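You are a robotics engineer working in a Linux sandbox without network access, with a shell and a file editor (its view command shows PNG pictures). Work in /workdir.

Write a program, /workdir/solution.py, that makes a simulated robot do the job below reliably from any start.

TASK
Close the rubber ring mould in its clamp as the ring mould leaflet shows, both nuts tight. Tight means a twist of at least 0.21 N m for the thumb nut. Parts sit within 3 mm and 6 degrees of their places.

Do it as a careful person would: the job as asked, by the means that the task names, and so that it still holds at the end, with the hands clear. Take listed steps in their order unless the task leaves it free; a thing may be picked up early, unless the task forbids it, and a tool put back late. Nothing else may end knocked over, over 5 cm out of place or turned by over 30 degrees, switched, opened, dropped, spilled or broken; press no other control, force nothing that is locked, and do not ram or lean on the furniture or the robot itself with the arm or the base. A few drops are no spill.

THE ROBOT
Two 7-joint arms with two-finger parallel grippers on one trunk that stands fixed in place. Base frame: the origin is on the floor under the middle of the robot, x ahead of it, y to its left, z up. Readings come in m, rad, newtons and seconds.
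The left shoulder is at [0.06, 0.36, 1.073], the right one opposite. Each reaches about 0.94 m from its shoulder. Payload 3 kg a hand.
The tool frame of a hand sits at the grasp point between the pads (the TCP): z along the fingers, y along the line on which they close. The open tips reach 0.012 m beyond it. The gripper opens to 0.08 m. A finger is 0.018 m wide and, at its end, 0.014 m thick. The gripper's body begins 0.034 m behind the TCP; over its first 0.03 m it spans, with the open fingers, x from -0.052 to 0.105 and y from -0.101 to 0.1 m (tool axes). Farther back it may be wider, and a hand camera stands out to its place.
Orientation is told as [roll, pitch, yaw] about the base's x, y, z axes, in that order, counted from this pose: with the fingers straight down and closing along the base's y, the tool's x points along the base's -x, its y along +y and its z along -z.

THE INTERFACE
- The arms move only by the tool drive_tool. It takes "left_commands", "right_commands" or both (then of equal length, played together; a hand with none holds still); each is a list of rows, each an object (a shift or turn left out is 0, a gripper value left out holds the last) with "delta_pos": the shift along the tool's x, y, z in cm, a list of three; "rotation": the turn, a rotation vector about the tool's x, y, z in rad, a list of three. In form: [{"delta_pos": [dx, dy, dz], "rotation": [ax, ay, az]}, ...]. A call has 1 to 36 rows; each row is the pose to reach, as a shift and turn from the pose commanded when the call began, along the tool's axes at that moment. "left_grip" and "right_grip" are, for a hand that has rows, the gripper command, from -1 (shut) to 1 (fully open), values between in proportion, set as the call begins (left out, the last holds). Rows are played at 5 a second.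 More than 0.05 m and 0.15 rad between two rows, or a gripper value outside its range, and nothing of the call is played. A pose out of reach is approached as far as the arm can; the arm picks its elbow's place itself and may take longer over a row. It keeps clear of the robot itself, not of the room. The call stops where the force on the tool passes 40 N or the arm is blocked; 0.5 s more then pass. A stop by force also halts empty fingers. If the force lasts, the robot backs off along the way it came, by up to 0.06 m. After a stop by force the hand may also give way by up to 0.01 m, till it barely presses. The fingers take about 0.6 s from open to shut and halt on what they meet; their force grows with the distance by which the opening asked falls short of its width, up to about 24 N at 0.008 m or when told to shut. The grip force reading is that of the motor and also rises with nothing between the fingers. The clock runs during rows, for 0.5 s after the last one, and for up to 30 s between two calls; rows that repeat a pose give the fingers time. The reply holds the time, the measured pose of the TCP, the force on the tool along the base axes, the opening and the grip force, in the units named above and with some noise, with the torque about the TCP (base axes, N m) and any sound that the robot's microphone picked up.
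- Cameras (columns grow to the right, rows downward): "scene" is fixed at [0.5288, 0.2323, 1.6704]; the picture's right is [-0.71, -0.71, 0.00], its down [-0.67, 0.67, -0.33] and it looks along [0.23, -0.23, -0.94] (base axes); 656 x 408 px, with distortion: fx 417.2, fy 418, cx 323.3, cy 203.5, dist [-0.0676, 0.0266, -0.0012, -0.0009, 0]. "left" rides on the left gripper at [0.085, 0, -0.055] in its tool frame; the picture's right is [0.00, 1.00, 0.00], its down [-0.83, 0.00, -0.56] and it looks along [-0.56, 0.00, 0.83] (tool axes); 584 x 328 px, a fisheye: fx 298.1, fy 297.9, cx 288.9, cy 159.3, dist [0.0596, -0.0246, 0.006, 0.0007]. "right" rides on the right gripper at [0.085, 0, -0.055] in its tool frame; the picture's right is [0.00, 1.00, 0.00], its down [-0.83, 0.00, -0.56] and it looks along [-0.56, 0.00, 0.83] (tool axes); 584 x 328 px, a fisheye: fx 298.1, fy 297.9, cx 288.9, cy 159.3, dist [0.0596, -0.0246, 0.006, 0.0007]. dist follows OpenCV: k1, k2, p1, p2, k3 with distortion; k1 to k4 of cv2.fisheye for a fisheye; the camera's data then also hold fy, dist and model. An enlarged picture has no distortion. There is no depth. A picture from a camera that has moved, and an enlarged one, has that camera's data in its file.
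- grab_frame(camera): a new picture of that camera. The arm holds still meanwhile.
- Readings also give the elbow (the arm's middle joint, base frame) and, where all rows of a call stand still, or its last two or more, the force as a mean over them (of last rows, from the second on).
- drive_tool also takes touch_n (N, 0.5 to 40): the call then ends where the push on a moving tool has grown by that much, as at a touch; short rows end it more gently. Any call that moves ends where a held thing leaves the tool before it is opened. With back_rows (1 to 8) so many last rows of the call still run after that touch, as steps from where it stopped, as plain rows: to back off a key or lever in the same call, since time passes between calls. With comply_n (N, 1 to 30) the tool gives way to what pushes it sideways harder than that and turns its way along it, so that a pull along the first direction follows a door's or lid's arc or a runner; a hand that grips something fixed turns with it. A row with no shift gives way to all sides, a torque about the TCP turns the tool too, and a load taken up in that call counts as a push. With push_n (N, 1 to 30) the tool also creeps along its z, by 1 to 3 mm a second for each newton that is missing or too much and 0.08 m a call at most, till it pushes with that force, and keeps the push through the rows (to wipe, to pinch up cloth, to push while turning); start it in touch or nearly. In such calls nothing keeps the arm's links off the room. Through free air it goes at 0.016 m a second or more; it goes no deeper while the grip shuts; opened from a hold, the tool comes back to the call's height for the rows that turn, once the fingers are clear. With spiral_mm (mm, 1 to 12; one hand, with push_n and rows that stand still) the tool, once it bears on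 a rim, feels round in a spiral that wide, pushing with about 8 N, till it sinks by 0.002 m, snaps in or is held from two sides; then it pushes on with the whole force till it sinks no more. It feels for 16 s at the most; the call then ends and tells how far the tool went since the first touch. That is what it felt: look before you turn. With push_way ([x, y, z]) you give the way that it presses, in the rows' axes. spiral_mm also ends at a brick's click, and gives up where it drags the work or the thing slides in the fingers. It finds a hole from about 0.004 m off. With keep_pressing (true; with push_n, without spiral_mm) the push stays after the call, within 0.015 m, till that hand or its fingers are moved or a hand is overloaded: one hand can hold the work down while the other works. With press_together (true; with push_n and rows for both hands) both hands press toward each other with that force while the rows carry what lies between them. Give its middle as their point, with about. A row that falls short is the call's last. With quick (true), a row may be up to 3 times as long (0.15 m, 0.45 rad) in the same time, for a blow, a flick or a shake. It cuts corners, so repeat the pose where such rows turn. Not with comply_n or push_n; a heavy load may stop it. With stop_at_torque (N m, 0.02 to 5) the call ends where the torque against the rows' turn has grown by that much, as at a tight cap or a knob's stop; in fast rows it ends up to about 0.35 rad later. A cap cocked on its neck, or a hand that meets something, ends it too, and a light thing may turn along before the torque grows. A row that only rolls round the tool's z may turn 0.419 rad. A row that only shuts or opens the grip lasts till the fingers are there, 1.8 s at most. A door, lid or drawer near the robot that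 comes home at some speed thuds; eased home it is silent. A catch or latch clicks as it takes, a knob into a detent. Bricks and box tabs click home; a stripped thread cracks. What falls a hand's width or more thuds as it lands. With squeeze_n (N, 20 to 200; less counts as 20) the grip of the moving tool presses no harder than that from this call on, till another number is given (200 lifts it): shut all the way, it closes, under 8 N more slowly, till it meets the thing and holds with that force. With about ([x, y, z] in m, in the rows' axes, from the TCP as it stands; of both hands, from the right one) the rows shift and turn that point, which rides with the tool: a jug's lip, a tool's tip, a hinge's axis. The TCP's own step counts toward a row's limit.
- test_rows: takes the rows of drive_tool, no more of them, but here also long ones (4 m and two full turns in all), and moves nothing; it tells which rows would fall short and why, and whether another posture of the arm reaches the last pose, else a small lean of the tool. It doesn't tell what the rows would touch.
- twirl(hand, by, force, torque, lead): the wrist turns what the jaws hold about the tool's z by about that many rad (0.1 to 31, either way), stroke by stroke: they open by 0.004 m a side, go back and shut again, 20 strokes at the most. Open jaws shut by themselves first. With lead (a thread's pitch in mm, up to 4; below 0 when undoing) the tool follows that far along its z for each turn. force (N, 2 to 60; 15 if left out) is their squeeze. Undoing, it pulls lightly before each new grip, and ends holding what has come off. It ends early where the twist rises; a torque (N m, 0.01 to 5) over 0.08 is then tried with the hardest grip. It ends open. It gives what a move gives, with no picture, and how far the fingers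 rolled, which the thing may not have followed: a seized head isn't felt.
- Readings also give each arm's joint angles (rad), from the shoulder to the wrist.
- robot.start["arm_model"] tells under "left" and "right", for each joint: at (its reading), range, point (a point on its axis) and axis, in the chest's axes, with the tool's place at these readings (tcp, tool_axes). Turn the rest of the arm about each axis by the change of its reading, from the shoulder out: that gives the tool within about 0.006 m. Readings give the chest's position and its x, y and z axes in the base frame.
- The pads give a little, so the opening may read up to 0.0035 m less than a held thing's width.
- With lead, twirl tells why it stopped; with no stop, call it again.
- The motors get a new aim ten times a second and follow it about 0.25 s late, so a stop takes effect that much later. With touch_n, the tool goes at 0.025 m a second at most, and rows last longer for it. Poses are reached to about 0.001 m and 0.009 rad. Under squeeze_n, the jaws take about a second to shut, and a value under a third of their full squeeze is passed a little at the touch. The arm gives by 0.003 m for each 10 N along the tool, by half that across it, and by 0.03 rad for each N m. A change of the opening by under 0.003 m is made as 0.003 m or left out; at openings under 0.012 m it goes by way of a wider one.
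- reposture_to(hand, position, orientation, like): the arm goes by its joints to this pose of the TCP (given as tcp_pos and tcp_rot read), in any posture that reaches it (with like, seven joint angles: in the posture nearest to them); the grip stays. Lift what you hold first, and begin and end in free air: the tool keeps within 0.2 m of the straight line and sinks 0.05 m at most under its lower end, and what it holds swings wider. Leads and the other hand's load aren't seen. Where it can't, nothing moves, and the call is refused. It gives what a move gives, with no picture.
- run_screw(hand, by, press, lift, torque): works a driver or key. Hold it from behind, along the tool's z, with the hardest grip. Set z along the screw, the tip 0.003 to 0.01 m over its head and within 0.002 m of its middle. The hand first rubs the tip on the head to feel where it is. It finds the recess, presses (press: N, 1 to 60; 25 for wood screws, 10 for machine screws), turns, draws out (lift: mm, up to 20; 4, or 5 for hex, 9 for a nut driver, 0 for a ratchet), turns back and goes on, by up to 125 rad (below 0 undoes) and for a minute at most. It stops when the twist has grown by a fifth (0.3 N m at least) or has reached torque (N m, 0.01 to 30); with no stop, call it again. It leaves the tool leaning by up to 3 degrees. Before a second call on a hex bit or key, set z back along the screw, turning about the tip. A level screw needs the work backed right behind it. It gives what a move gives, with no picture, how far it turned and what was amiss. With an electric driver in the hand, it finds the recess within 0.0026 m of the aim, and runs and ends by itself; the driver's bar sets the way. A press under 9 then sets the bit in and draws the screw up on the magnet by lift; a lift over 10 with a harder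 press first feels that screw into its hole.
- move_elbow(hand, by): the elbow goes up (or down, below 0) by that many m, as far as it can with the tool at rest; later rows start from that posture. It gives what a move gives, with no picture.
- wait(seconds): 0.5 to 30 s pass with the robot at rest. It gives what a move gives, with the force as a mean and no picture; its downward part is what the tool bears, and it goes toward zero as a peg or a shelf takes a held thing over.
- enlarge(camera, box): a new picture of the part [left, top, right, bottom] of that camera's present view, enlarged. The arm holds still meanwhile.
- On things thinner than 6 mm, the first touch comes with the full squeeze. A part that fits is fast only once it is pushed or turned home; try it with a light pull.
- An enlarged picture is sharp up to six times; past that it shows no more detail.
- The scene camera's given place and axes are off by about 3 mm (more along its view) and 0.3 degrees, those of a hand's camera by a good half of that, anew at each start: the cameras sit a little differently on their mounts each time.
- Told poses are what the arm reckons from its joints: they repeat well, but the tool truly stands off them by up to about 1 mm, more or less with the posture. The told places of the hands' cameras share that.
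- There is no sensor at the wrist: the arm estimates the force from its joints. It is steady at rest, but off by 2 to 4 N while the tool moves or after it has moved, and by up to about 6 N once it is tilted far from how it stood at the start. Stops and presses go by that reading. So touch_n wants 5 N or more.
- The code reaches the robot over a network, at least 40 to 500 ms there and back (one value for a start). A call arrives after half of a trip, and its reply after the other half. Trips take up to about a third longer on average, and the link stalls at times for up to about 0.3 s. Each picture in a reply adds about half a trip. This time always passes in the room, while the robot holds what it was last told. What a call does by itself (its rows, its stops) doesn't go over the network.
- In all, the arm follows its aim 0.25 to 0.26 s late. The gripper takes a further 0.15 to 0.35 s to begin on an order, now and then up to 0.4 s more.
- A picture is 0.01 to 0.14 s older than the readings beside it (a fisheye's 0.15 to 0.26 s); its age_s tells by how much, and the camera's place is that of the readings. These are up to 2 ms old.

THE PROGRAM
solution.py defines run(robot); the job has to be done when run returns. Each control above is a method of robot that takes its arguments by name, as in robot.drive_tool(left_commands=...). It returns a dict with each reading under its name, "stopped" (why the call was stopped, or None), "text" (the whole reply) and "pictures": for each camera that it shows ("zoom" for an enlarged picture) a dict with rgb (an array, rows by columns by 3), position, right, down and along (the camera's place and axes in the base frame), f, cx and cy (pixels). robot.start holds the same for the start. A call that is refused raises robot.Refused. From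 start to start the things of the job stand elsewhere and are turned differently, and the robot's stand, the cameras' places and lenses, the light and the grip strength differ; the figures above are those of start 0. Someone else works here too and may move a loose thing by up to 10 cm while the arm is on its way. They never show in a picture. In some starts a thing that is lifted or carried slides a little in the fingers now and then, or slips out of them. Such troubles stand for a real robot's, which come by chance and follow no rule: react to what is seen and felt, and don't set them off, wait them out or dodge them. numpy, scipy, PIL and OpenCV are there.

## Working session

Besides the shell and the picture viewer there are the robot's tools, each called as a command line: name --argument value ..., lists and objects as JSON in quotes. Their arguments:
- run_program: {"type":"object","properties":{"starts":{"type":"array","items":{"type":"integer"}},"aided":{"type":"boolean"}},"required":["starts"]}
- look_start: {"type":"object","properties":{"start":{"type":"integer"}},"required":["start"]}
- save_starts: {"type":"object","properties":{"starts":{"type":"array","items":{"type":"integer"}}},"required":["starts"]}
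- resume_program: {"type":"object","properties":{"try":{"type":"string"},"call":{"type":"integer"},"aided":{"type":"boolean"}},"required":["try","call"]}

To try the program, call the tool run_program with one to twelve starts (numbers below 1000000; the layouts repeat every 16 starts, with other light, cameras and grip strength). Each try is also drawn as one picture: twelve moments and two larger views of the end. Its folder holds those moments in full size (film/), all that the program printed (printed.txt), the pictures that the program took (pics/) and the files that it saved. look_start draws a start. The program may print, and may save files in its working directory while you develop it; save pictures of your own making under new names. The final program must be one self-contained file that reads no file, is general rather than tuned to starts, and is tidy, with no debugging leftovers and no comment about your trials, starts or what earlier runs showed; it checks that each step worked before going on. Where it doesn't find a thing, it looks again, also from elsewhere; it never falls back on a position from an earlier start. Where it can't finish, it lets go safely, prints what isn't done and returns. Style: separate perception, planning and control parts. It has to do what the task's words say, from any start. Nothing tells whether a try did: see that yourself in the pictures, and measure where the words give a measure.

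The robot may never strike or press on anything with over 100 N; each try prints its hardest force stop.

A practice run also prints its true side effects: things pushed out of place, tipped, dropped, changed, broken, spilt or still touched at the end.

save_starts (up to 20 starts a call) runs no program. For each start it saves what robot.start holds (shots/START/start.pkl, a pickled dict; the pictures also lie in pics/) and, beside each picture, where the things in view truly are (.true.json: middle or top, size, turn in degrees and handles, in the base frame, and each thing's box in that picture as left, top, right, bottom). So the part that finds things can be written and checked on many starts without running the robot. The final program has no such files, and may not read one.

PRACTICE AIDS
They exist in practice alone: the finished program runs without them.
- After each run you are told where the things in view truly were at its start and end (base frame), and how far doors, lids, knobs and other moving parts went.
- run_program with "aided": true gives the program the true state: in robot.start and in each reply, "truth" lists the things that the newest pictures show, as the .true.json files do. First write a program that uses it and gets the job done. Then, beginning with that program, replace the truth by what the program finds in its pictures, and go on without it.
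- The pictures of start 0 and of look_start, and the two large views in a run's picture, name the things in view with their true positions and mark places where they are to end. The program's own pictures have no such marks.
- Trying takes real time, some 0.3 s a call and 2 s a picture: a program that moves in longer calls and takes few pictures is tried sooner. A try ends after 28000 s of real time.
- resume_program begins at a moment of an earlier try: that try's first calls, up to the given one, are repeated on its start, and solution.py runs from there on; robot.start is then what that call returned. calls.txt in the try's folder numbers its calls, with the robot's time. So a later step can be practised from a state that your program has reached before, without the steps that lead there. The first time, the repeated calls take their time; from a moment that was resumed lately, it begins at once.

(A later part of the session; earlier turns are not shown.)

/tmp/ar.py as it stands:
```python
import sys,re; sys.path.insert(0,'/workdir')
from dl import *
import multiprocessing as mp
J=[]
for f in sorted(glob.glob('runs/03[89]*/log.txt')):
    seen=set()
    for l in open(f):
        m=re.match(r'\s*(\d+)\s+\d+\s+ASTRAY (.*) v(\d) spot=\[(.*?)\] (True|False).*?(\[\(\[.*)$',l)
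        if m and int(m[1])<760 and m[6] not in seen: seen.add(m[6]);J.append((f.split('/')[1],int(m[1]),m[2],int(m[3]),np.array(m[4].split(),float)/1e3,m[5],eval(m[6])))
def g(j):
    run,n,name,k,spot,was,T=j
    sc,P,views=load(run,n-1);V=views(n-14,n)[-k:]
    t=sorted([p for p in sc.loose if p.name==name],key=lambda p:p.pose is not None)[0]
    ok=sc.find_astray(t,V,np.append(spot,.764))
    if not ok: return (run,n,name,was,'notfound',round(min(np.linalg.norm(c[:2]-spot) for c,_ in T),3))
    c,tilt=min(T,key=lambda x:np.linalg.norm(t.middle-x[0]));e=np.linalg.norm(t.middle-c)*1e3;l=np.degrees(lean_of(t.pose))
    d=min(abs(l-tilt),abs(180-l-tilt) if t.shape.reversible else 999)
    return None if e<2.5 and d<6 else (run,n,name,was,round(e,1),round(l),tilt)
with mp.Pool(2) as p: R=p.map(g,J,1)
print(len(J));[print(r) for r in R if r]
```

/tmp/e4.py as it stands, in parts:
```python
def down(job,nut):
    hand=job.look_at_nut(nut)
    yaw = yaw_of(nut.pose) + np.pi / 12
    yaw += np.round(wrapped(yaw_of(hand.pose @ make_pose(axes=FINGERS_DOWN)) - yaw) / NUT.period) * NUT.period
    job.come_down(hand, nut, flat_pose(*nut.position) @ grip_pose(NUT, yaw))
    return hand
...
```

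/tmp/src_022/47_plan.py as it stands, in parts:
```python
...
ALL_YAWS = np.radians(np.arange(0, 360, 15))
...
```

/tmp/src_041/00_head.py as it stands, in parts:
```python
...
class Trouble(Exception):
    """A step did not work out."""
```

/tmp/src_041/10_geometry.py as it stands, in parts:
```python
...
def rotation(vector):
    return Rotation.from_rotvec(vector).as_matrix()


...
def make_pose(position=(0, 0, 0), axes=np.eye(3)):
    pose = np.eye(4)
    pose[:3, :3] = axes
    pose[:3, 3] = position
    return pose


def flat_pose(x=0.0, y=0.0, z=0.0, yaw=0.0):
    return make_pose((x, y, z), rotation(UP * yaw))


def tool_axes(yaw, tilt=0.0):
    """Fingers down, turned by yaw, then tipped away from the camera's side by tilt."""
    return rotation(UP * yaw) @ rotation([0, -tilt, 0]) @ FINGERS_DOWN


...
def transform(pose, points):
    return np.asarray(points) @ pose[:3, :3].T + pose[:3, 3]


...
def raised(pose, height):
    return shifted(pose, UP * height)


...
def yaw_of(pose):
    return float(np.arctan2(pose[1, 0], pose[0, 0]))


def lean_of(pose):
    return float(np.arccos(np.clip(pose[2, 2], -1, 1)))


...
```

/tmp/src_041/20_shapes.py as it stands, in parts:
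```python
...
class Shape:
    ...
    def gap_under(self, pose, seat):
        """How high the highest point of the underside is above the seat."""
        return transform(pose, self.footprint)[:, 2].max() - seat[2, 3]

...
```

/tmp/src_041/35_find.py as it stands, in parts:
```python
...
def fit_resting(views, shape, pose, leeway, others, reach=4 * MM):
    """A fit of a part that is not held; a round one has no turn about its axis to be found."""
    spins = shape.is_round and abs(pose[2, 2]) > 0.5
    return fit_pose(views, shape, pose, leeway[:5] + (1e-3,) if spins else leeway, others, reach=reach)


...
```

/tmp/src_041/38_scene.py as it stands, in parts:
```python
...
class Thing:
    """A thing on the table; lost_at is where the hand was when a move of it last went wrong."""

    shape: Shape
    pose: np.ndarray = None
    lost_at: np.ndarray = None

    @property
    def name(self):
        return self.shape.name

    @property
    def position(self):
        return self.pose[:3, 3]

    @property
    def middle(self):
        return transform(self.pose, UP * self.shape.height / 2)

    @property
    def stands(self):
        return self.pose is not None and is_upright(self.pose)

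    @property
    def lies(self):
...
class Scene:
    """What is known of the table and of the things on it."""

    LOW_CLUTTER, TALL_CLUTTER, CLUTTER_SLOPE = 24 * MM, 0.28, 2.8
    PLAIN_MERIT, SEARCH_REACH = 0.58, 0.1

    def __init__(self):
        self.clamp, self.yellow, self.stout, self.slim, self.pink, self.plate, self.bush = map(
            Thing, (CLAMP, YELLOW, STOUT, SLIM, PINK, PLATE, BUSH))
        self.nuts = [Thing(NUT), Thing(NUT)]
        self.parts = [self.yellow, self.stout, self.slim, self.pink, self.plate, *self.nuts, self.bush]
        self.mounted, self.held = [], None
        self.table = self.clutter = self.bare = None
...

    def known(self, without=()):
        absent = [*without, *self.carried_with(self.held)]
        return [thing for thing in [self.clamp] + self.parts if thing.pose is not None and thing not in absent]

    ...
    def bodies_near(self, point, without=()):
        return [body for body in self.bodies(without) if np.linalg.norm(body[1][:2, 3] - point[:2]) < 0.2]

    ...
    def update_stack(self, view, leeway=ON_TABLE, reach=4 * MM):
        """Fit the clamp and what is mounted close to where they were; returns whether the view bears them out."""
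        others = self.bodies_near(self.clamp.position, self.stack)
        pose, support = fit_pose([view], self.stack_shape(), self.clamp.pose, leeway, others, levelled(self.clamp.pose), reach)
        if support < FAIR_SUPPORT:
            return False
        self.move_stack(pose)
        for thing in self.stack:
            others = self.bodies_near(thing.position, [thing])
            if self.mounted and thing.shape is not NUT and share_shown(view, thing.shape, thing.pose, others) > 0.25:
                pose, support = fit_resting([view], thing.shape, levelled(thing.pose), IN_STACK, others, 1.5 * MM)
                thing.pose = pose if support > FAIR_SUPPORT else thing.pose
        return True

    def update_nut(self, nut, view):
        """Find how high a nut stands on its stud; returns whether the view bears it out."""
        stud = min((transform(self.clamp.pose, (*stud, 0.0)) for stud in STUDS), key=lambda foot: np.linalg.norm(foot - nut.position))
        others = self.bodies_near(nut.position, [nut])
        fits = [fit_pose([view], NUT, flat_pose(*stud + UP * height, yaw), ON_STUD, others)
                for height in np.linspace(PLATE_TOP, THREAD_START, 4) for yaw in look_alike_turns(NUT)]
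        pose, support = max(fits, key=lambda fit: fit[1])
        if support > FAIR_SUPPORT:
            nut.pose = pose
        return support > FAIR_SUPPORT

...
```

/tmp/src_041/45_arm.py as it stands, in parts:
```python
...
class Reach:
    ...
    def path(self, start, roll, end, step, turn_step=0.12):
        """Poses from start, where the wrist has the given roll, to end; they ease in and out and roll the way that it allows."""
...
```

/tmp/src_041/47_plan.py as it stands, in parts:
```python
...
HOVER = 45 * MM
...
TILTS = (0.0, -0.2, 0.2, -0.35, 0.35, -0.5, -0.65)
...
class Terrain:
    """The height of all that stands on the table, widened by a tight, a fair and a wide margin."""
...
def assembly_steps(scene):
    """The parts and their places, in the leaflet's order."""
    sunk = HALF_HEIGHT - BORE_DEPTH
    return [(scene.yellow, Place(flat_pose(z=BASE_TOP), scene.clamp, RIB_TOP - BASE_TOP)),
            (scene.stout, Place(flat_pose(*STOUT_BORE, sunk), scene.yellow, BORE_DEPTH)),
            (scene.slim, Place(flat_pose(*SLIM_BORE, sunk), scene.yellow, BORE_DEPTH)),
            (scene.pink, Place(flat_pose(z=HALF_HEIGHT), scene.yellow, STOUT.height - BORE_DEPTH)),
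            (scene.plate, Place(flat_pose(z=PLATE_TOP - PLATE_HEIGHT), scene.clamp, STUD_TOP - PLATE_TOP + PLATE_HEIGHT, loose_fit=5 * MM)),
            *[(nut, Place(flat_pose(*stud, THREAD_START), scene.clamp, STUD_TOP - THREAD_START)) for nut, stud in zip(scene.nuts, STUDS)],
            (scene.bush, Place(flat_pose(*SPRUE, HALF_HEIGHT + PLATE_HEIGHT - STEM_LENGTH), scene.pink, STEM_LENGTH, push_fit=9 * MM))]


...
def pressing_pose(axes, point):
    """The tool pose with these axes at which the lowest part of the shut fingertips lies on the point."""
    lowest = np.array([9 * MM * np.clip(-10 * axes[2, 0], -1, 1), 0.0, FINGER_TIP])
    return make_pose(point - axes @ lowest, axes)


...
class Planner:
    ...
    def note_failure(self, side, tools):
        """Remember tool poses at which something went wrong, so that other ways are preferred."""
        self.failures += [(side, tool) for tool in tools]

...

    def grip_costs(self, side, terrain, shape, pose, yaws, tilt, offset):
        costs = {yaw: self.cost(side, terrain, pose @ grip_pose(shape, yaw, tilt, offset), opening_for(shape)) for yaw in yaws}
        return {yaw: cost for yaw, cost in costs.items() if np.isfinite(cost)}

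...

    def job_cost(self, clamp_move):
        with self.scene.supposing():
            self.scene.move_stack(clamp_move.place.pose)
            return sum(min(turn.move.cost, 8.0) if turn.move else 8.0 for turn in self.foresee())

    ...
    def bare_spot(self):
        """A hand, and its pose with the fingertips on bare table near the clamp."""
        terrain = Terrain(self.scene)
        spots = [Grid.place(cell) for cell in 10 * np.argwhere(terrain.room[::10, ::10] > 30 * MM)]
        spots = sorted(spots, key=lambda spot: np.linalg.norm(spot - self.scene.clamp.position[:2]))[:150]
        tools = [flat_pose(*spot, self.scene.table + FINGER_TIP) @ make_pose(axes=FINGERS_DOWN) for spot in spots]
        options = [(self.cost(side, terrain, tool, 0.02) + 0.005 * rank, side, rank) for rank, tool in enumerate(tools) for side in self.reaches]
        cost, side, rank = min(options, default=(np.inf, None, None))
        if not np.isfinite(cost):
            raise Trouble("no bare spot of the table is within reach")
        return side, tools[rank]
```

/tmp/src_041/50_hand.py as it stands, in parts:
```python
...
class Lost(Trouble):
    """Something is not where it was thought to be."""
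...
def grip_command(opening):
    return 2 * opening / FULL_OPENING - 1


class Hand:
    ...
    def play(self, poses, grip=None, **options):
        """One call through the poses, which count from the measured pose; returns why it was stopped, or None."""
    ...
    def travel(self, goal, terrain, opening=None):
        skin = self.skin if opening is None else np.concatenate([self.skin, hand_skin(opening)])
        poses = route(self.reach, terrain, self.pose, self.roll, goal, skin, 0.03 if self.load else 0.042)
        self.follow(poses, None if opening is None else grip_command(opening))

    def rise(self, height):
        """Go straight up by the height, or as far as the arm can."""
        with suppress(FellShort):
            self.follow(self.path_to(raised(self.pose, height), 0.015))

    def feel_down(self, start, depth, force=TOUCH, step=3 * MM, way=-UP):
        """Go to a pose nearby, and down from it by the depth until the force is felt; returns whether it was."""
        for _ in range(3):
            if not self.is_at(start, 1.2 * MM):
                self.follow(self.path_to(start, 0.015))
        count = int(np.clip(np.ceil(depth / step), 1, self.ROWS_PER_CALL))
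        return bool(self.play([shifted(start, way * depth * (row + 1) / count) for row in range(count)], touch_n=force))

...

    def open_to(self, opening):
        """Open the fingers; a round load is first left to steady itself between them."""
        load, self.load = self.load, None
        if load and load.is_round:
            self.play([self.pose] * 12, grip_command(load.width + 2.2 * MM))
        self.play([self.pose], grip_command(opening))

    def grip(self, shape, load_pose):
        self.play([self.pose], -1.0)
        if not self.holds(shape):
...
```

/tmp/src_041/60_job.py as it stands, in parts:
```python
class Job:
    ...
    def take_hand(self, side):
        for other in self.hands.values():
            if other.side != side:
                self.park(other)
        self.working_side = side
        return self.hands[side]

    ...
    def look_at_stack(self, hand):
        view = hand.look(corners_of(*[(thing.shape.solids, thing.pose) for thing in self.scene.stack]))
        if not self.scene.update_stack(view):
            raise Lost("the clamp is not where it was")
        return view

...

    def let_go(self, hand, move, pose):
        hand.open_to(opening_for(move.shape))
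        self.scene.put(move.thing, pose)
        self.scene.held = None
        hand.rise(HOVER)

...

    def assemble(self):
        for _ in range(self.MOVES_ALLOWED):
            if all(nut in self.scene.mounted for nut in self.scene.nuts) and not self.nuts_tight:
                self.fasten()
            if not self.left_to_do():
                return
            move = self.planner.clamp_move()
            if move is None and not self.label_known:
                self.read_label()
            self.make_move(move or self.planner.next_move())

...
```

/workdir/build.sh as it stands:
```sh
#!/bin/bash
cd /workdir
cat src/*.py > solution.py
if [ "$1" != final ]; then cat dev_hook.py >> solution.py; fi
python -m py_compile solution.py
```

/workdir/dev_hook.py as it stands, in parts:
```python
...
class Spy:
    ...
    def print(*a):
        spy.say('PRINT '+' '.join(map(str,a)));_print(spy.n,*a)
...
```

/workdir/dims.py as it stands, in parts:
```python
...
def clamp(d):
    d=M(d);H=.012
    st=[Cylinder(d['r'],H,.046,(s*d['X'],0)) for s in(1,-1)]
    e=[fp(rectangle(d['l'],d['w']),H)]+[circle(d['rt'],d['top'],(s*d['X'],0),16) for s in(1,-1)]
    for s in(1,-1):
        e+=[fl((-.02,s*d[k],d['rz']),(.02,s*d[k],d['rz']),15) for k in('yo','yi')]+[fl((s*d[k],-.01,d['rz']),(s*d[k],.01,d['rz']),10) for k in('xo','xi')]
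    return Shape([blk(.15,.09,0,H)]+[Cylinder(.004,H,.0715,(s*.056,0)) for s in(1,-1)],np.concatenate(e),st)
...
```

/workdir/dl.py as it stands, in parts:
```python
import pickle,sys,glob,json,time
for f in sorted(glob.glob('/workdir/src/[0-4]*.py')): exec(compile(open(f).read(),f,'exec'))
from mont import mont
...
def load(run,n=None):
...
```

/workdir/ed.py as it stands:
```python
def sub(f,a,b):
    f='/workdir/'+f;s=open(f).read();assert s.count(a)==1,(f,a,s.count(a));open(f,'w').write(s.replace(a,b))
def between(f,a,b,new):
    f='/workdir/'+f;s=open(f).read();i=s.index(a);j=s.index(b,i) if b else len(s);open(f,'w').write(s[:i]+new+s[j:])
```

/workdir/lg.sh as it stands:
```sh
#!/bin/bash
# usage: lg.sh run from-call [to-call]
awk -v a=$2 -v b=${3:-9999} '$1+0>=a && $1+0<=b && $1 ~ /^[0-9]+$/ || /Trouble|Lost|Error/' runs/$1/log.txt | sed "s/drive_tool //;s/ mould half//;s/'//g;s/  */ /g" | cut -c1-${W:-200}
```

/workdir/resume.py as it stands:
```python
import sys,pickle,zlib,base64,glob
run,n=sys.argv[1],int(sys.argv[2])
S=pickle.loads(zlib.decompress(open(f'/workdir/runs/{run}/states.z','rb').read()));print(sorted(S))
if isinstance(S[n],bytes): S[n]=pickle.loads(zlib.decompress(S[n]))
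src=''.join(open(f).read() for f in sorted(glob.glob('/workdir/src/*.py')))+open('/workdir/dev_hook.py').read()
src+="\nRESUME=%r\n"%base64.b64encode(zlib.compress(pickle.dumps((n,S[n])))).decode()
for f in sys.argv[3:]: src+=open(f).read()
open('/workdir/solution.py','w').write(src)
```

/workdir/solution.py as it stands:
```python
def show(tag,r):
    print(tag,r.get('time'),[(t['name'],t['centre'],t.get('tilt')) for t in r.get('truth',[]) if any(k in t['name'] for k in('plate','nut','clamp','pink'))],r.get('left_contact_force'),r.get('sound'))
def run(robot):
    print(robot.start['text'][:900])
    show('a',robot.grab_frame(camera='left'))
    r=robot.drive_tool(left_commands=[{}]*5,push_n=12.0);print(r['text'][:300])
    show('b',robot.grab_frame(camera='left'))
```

```bash
cd /workdir && export OMP_NUM_THREADS=1 && cat > /tmp/e1.py <<'E'
import sys; sys.path.insert(0,'/workdir')
from ed import *
sub('src/38_scene.py','''    def known(self, without=()):''','''    @property
    def plate_seat(self):
        """The pose of the mounted plate when it is right down."""
        return flat_pose(*self.plate.middle[:2], self.clamp.position[2] + PLATE_TOP - PLATE_HEIGHT, yaw_of(self.plate.pose))

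    @property
    def plate_is_wedged(self):
        return self.plate in self.mounted and PLATE.gap_under(self.plate.pose, self.plate_seat) > self.PLATE_PLAY

    def known(self, without=()):''')
sub('src/38_scene.py','''    PLAIN_MERIT, SEARCH_REACH = 0.58, 0.1''','''    PLAIN_MERIT, SEARCH_REACH, PLATE_PLAY = 0.58, 0.1, 4 * MM''')
sub('src/38_scene.py','''    def update_nut(self, nut, view):''','''    def update_plate(self, view):
        """Until the nuts hold it the plate may ride up and wedge on its studs; returns whether it has risen or sunk."""
        plate, seat, others = self.plate, self.plate_seat, self.bodies_near(self.plate.position, [self.plate])
        if fit_resting([view], PLATE, plate.pose, ON_TABLE, others)[1] > PLAIN_SUPPORT:
            return False
        guesses = [seat @ make_pose(UP * (front + back) / 2, rotation(np.array([0.0, (back - front) / np.ptp(STUDS), 0.0])))
                   for front, back in itertools.product(np.arange(0, 25, 4) * MM, repeat=2)]
        pose, support = max((fit_resting([view], PLATE, guess, COCKED, others) for guess in guesses), key=lambda fit: fit[1])
        moved = support > FULL_SUPPORT and abs(PLATE.gap_under(pose, seat) - PLATE.gap_under(plate.pose, seat)) > self.PLATE_PLAY
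        if moved:
            plate.pose = pose
        return moved

    def update_nut(self, nut, view):''')
sub('src/38_scene.py','''            if self.mounted and thing.shape is not NUT and share_shown''','''            level = thing.shape is not NUT and not (thing is self.plate and self.plate_is_wedged)
            if self.mounted and level and share_shown''')
sub('src/47_plan.py','''    def job_cost(self, clamp_move):''','''    def plate_push(self):
        """A hand, and its pose with the shut fingertips where the wedged plate's higher half is to come down."""
        plate, terrain = self.scene.plate, Terrain(self.scene, [self.scene.plate])
        spot = transform(self.scene.plate_seat, (np.copysign(25 * MM, plate.pose[2, 0]), 0.0, PLATE_HEIGHT))
        tools = [pressing_pose(tool_axes(yaw, tilt), spot) for tilt in TILTS[:3] for yaw in ALL_YAWS]
        return self.handiest(tools, terrain, 0.0, "the wedged plate")

    def job_cost(self, clamp_move):''')
between('src/47_plan.py','''        options = [(self.cost(side, terrain, tool, 0.02) + 0.005''',None,'''        return self.handiest(tools, terrain, 0.02, "the bare table")


''')
sub('src/47_plan.py','''    def grip_costs(self, side''','''    def handiest(self, tools, terrain, opening, aim):
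        """The hand and the tool pose that cost least, earlier poses being preferred."""
        options = [(self.cost(side, terrain, tool, opening) + 0.005 * rank, side, rank) for rank, tool in enumerate(tools) for side in self.reaches]
        cost, side, rank = min(options, default=(np.inf, None, None))
        if not np.isfinite(cost):
            raise Trouble(f"{aim} is out of reach")
        return side, tools[rank]

    def grip_costs(self, side''')
sub('src/47_plan.py','loose_fit=5 * MM','loose_fit=20 * MM')
sub('src/60_job.py','''        if not self.scene.update_stack(view):
            raise Lost("the clamp is not where it was")''','''        if self.scene.plate in self.scene.mounted and self.scene.update_plate(view):
            raise Lost("the plate has moved on its studs")
        if not self.scene.update_stack(view):
            raise Lost("the clamp is not where it was")''')
sub('src/60_job.py','''    def let_go(self, hand, move, pose):''','''    def level_plate(self):
        """Push the plate, which has wedged on its studs, back down."""
        scene, (side, tool) = self.scene, self.planner.plate_push()
        hand, height = self.take_hand(side), PLATE.gap_under(scene.plate.pose, scene.plate_seat) + self.STAND_OFF
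        hand.travel(raised(tool, HOVER), self.terrain(), 0.0)
        hand.feel_down(raised(tool, height), height - 1 * MM, self.DRAGGING_FORCE, 1.5 * MM)
        hand.rise(HOVER)
        self.planner.note_failure(side, [tool])
        scene.plate.pose, self.nuts_tight = scene.plate_seat, False
        self.look_at_stack(hand)

    def let_go(self, hand, move, pose):''')
sub('src/60_job.py','''    def assemble(self):
''','''    def assemble(self):
        if self.scene.plate_is_wedged:
            self.level_plate()
''')
sub('src/50_hand.py','''        self.play([self.pose], grip_command(opening))

    def grip(self, shape, load_pose):
        self.play([self.pose], -1.0)''','''        self.move_fingers(opening)

    def grip(self, shape, load_pose):
        self.move_fingers(0.0)''')
sub('src/50_hand.py','''    def open_to(self, opening):''','''    def move_fingers(self, opening):
        """Drive the fingers to the opening, and once more if a jolt has halted them."""
        if self.play([self.pose], grip_command(opening)):
            self.play([self.pose], grip_command(opening))

    def open_to(self, opening):''')
E
python /tmp/e1.py && cat > /tmp/t1.py <<'E'
import sys; sys.path.insert(0,'/workdir')
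from dl import *
for n in (202,204,208,212,238,265):
    sc,P,views=load('041_start95',191)
    v=views(n)[0];t=time.time()
    r=sc.update_plate(v);print(n,r,sc.plate.middle*1e3,np.degrees(lean_of(sc.plate.pose)),sc.plate_is_wedged,time.time()-t,sc.update_stack(v),sc.update_plate(v))
print(P.plate_push())
E
python /tmp/t1.py
```

```text
202 False [755.38 -36.64 788.45] 0.019372767982274487 False 0.01744818687438965 True False
204 False [755.38 -36.64 788.45] 0.019372767982274487 False 0.7745540142059326 True False
208 False [755.38 -36.64 788.45] 0.019372767982274487 False 0.6643998622894287 False False
212 True [756.12 -36.95 802.62] 8.816925231908986 True 0.7117257118225098 True False
238 True [755.59 -36.27 803.15] 8.469837211932154 True 0.7913970947265625 True False
265 True [755.59 -36.77 802.93] 8.574901415019148 True 0.7783265113830566 True False
('right', array([[-1.  ,  0.  ,  0.  ,  0.75],
       [ 0.  ,  1.  ,  0.  , -0.06],
       [ 0.  ,  0.  , -1.  ,  0.8 ],
       [ 0.  ,  0.  ,  0.  ,  1.  ]]))
```

```bash
cd /workdir && python resume.py 041_start95 212
```

```text
[35, 43, 56, 65, 79, 110, 129, 149, 168, 175, 191, 212, 238, 265, 292, 319, 348, 375, 404, 431, 458, 486, 513, 541]
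```

resume_program --try "041_start95" --call 212

```text
start 95: the program ran to its end; ended at 1175 s after 144 calls; force stops 0; side effects: none; picture: runs/043_start95/film.png
truly, at the start (base frame, m): mould clamp middle [0.801, -0.061, 0.776], turned 52.0 degrees; yellow mould half middle [0.626, 0.18, 0.748], turned 99.0 degrees; pink mould half middle [0.695, -0.216, 0.748], turned -60.0 degrees; pressure plate middle [0.666, -0.065, 0.744], turned -96.0 degrees; slim brass core middle [0.793, 0.178, 0.751], turned 157.0 degrees; stout brass core middle [0.577, 0.042, 0.751], turned 163.0 degrees; brass sprue bush middle [0.875, 0.102, 0.757], turned 117.0 degrees; thumb nut middle [0.589, -0.033, 0.747], turned 140.0 degrees; thumb nut middle [0.654, 0.086, 0.747], turned 113.0 degrees; white card box right front ear middle [0.633, 0.342, 0.741], turned to -0.0 degrees (shut 90.0, open 0.0); black case middle [0.68, 0.26, 0.749], turned -94.0 degrees; white card box right side middle [0.718, 0.342, 0.741], turned to 0.0 degrees (shut 90.0, open 0.0); white card box inner wall middle [0.586, 0.45, 0.741], turned to 0.0 degrees (shut 90.0, open 0.0); white card box wall top middle [0.61, 0.45, 0.741], turned to -0.0 degrees (shut 90.0, open 0.0); white card box front wall middle [0.635, 0.45, 0.741], turned to -0.0 degrees (shut 90.0, open 0.0); orange case middle [0.77, 0.255, 0.749], turned -82.0 degrees
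truly, at the end (base frame, m): mould clamp middle [0.756, -0.038, 0.776], turned 87.0 degrees; yellow mould half middle [0.756, -0.037, 0.76], turned 87.0 degrees; pink mould half middle [0.756, -0.037, 0.776], turned 89.0 degrees; pressure plate middle [0.756, -0.038, 0.788], turned -93.0 degrees; brass sprue bush middle [0.773, -0.038, 0.789], turned 111.0 degrees; thumb nut middle [0.753, -0.094, 0.799], turned 78.0 degrees; thumb nut middle [0.759, 0.018, 0.799], turned 80.0 degrees; white card box inner wall middle [0.586, 0.45, 0.741], turned to 0.0 degrees (shut 90.0, open 0.0); white card box wall top middle [0.61, 0.45, 0.741], turned to -0.0 degrees (shut 90.0, open 0.0); white card box left front ear middle [0.633, 0.558, 0.741], turned to -0.0 degrees (shut 90.0, open 0.0); white card box front wall middle [0.635, 0.45, 0.741], turned to -0.0 degrees (shut 90.0, open 0.0); white card box right front ear middle [0.633, 0.342, 0.741], turned to -0.0 degrees (shut 90.0, open 0.0)
truly, parts that move: white card box right front ear turns from 90 (shut) to 0 (open) degrees: -0 at the start, -0 to -0 on the way, -0 at the end; white card box right side turns from 90 (shut) to 0 (open) degrees: 0 at the start, 0 to 0 on the way, 0 at the end; white card box inner wall turns from 90 (shut) to 0 (open) degrees: 0 at the start, 0 to 0 on the way, 0 at the end; white card box wall top turns from 90 (shut) to 0 (open) degrees: -0 at the start, -0 to -0 on the way, -0 at the end; white card box front wall turns from 90 (shut) to 0 (open) degrees: -0 at the start, -0 to -0 on the way, -0 at the end; white card box right back ear turns from 90 (shut) to 0 (open) degrees: 0 at the start, 0 to 0 on the way, 0 at the end; white card box right lid wing turns from 90 (shut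) to 0 (open) degrees: 0 at the start, 0 to 0 on the way, 0 at the end; white card box left front ear turns from 90 (shut) to 0 (open) degrees: -0 at the start, -0 to -0 on the way, -0 at the end
214 Set back: the plate has moved on its studs.
356 The mould is closed and both nuts are tight.
```

```bash
cd /workdir && W=170 ./lg.sh 043_start95 214 260 | grep -v " fit " | grep -n -B1 -A3 "touch_n: 18" | head; ./build.sh; sed -e 's/    return None if e<2.5 and d<6 else.*/    o=sc.bodies_near(t.position,[t]);return (e<2.5 and d<6,run,n,name,round(float(np.mean([share_shown(v,t.shape,t.pose,o) for v in V])),2),round(fit_pose(V,t.shape,t.pose,ON_TABLE,o)[1],2),round(e))/' -e 's/^print(len(J)).*/[print(r) for r in sorted([r for r in R if len(r)==7],key=lambda r:r[4])]/' /tmp/ar.py > /tmp/ar2.py; OMP_NUM_THREADS=1 nohup python /tmp/ar2.py > /tmp/ar2.txt 2>&1 &
```

```text
23-243 490 r n=3 {} p=[755.6 -62.5 834.8] F=[-2.6 -1.9 -0.5] Mz=0.00 w=0.0/22 j3=0.46 j7=-0.44 ez=1.18 | 
24:244 494 r n=20 {touch_n: 18.0} p=[754.7 -62.5 804. ] F=[-2.6 -0.1 1.2] Mz=-0.02 w=0.0/23 j3=0.45 j7=-0.43 ez=1.16 | 
25-245 496 r n=8 {} p=[755.2 -62.1 849.6] F=[-2.7 0. -0.8] Mz=-0.05 w=0.0/23 j3=0.46 j7=-0.44 ez=1.19 | 
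26-246 496 carry_out thumb nut right cost=0.0 host=clamp tilt=[0.0, 0.0]
27-247 499 r n=9 {right_grip: -0.07} p=[587.1 -32.8 801.3] F=[-0.5 -1.9 -1.4] Mz=-0.05 w=37.0/0 j3=0.42 j7=0.24 ez=1.27 | 
```

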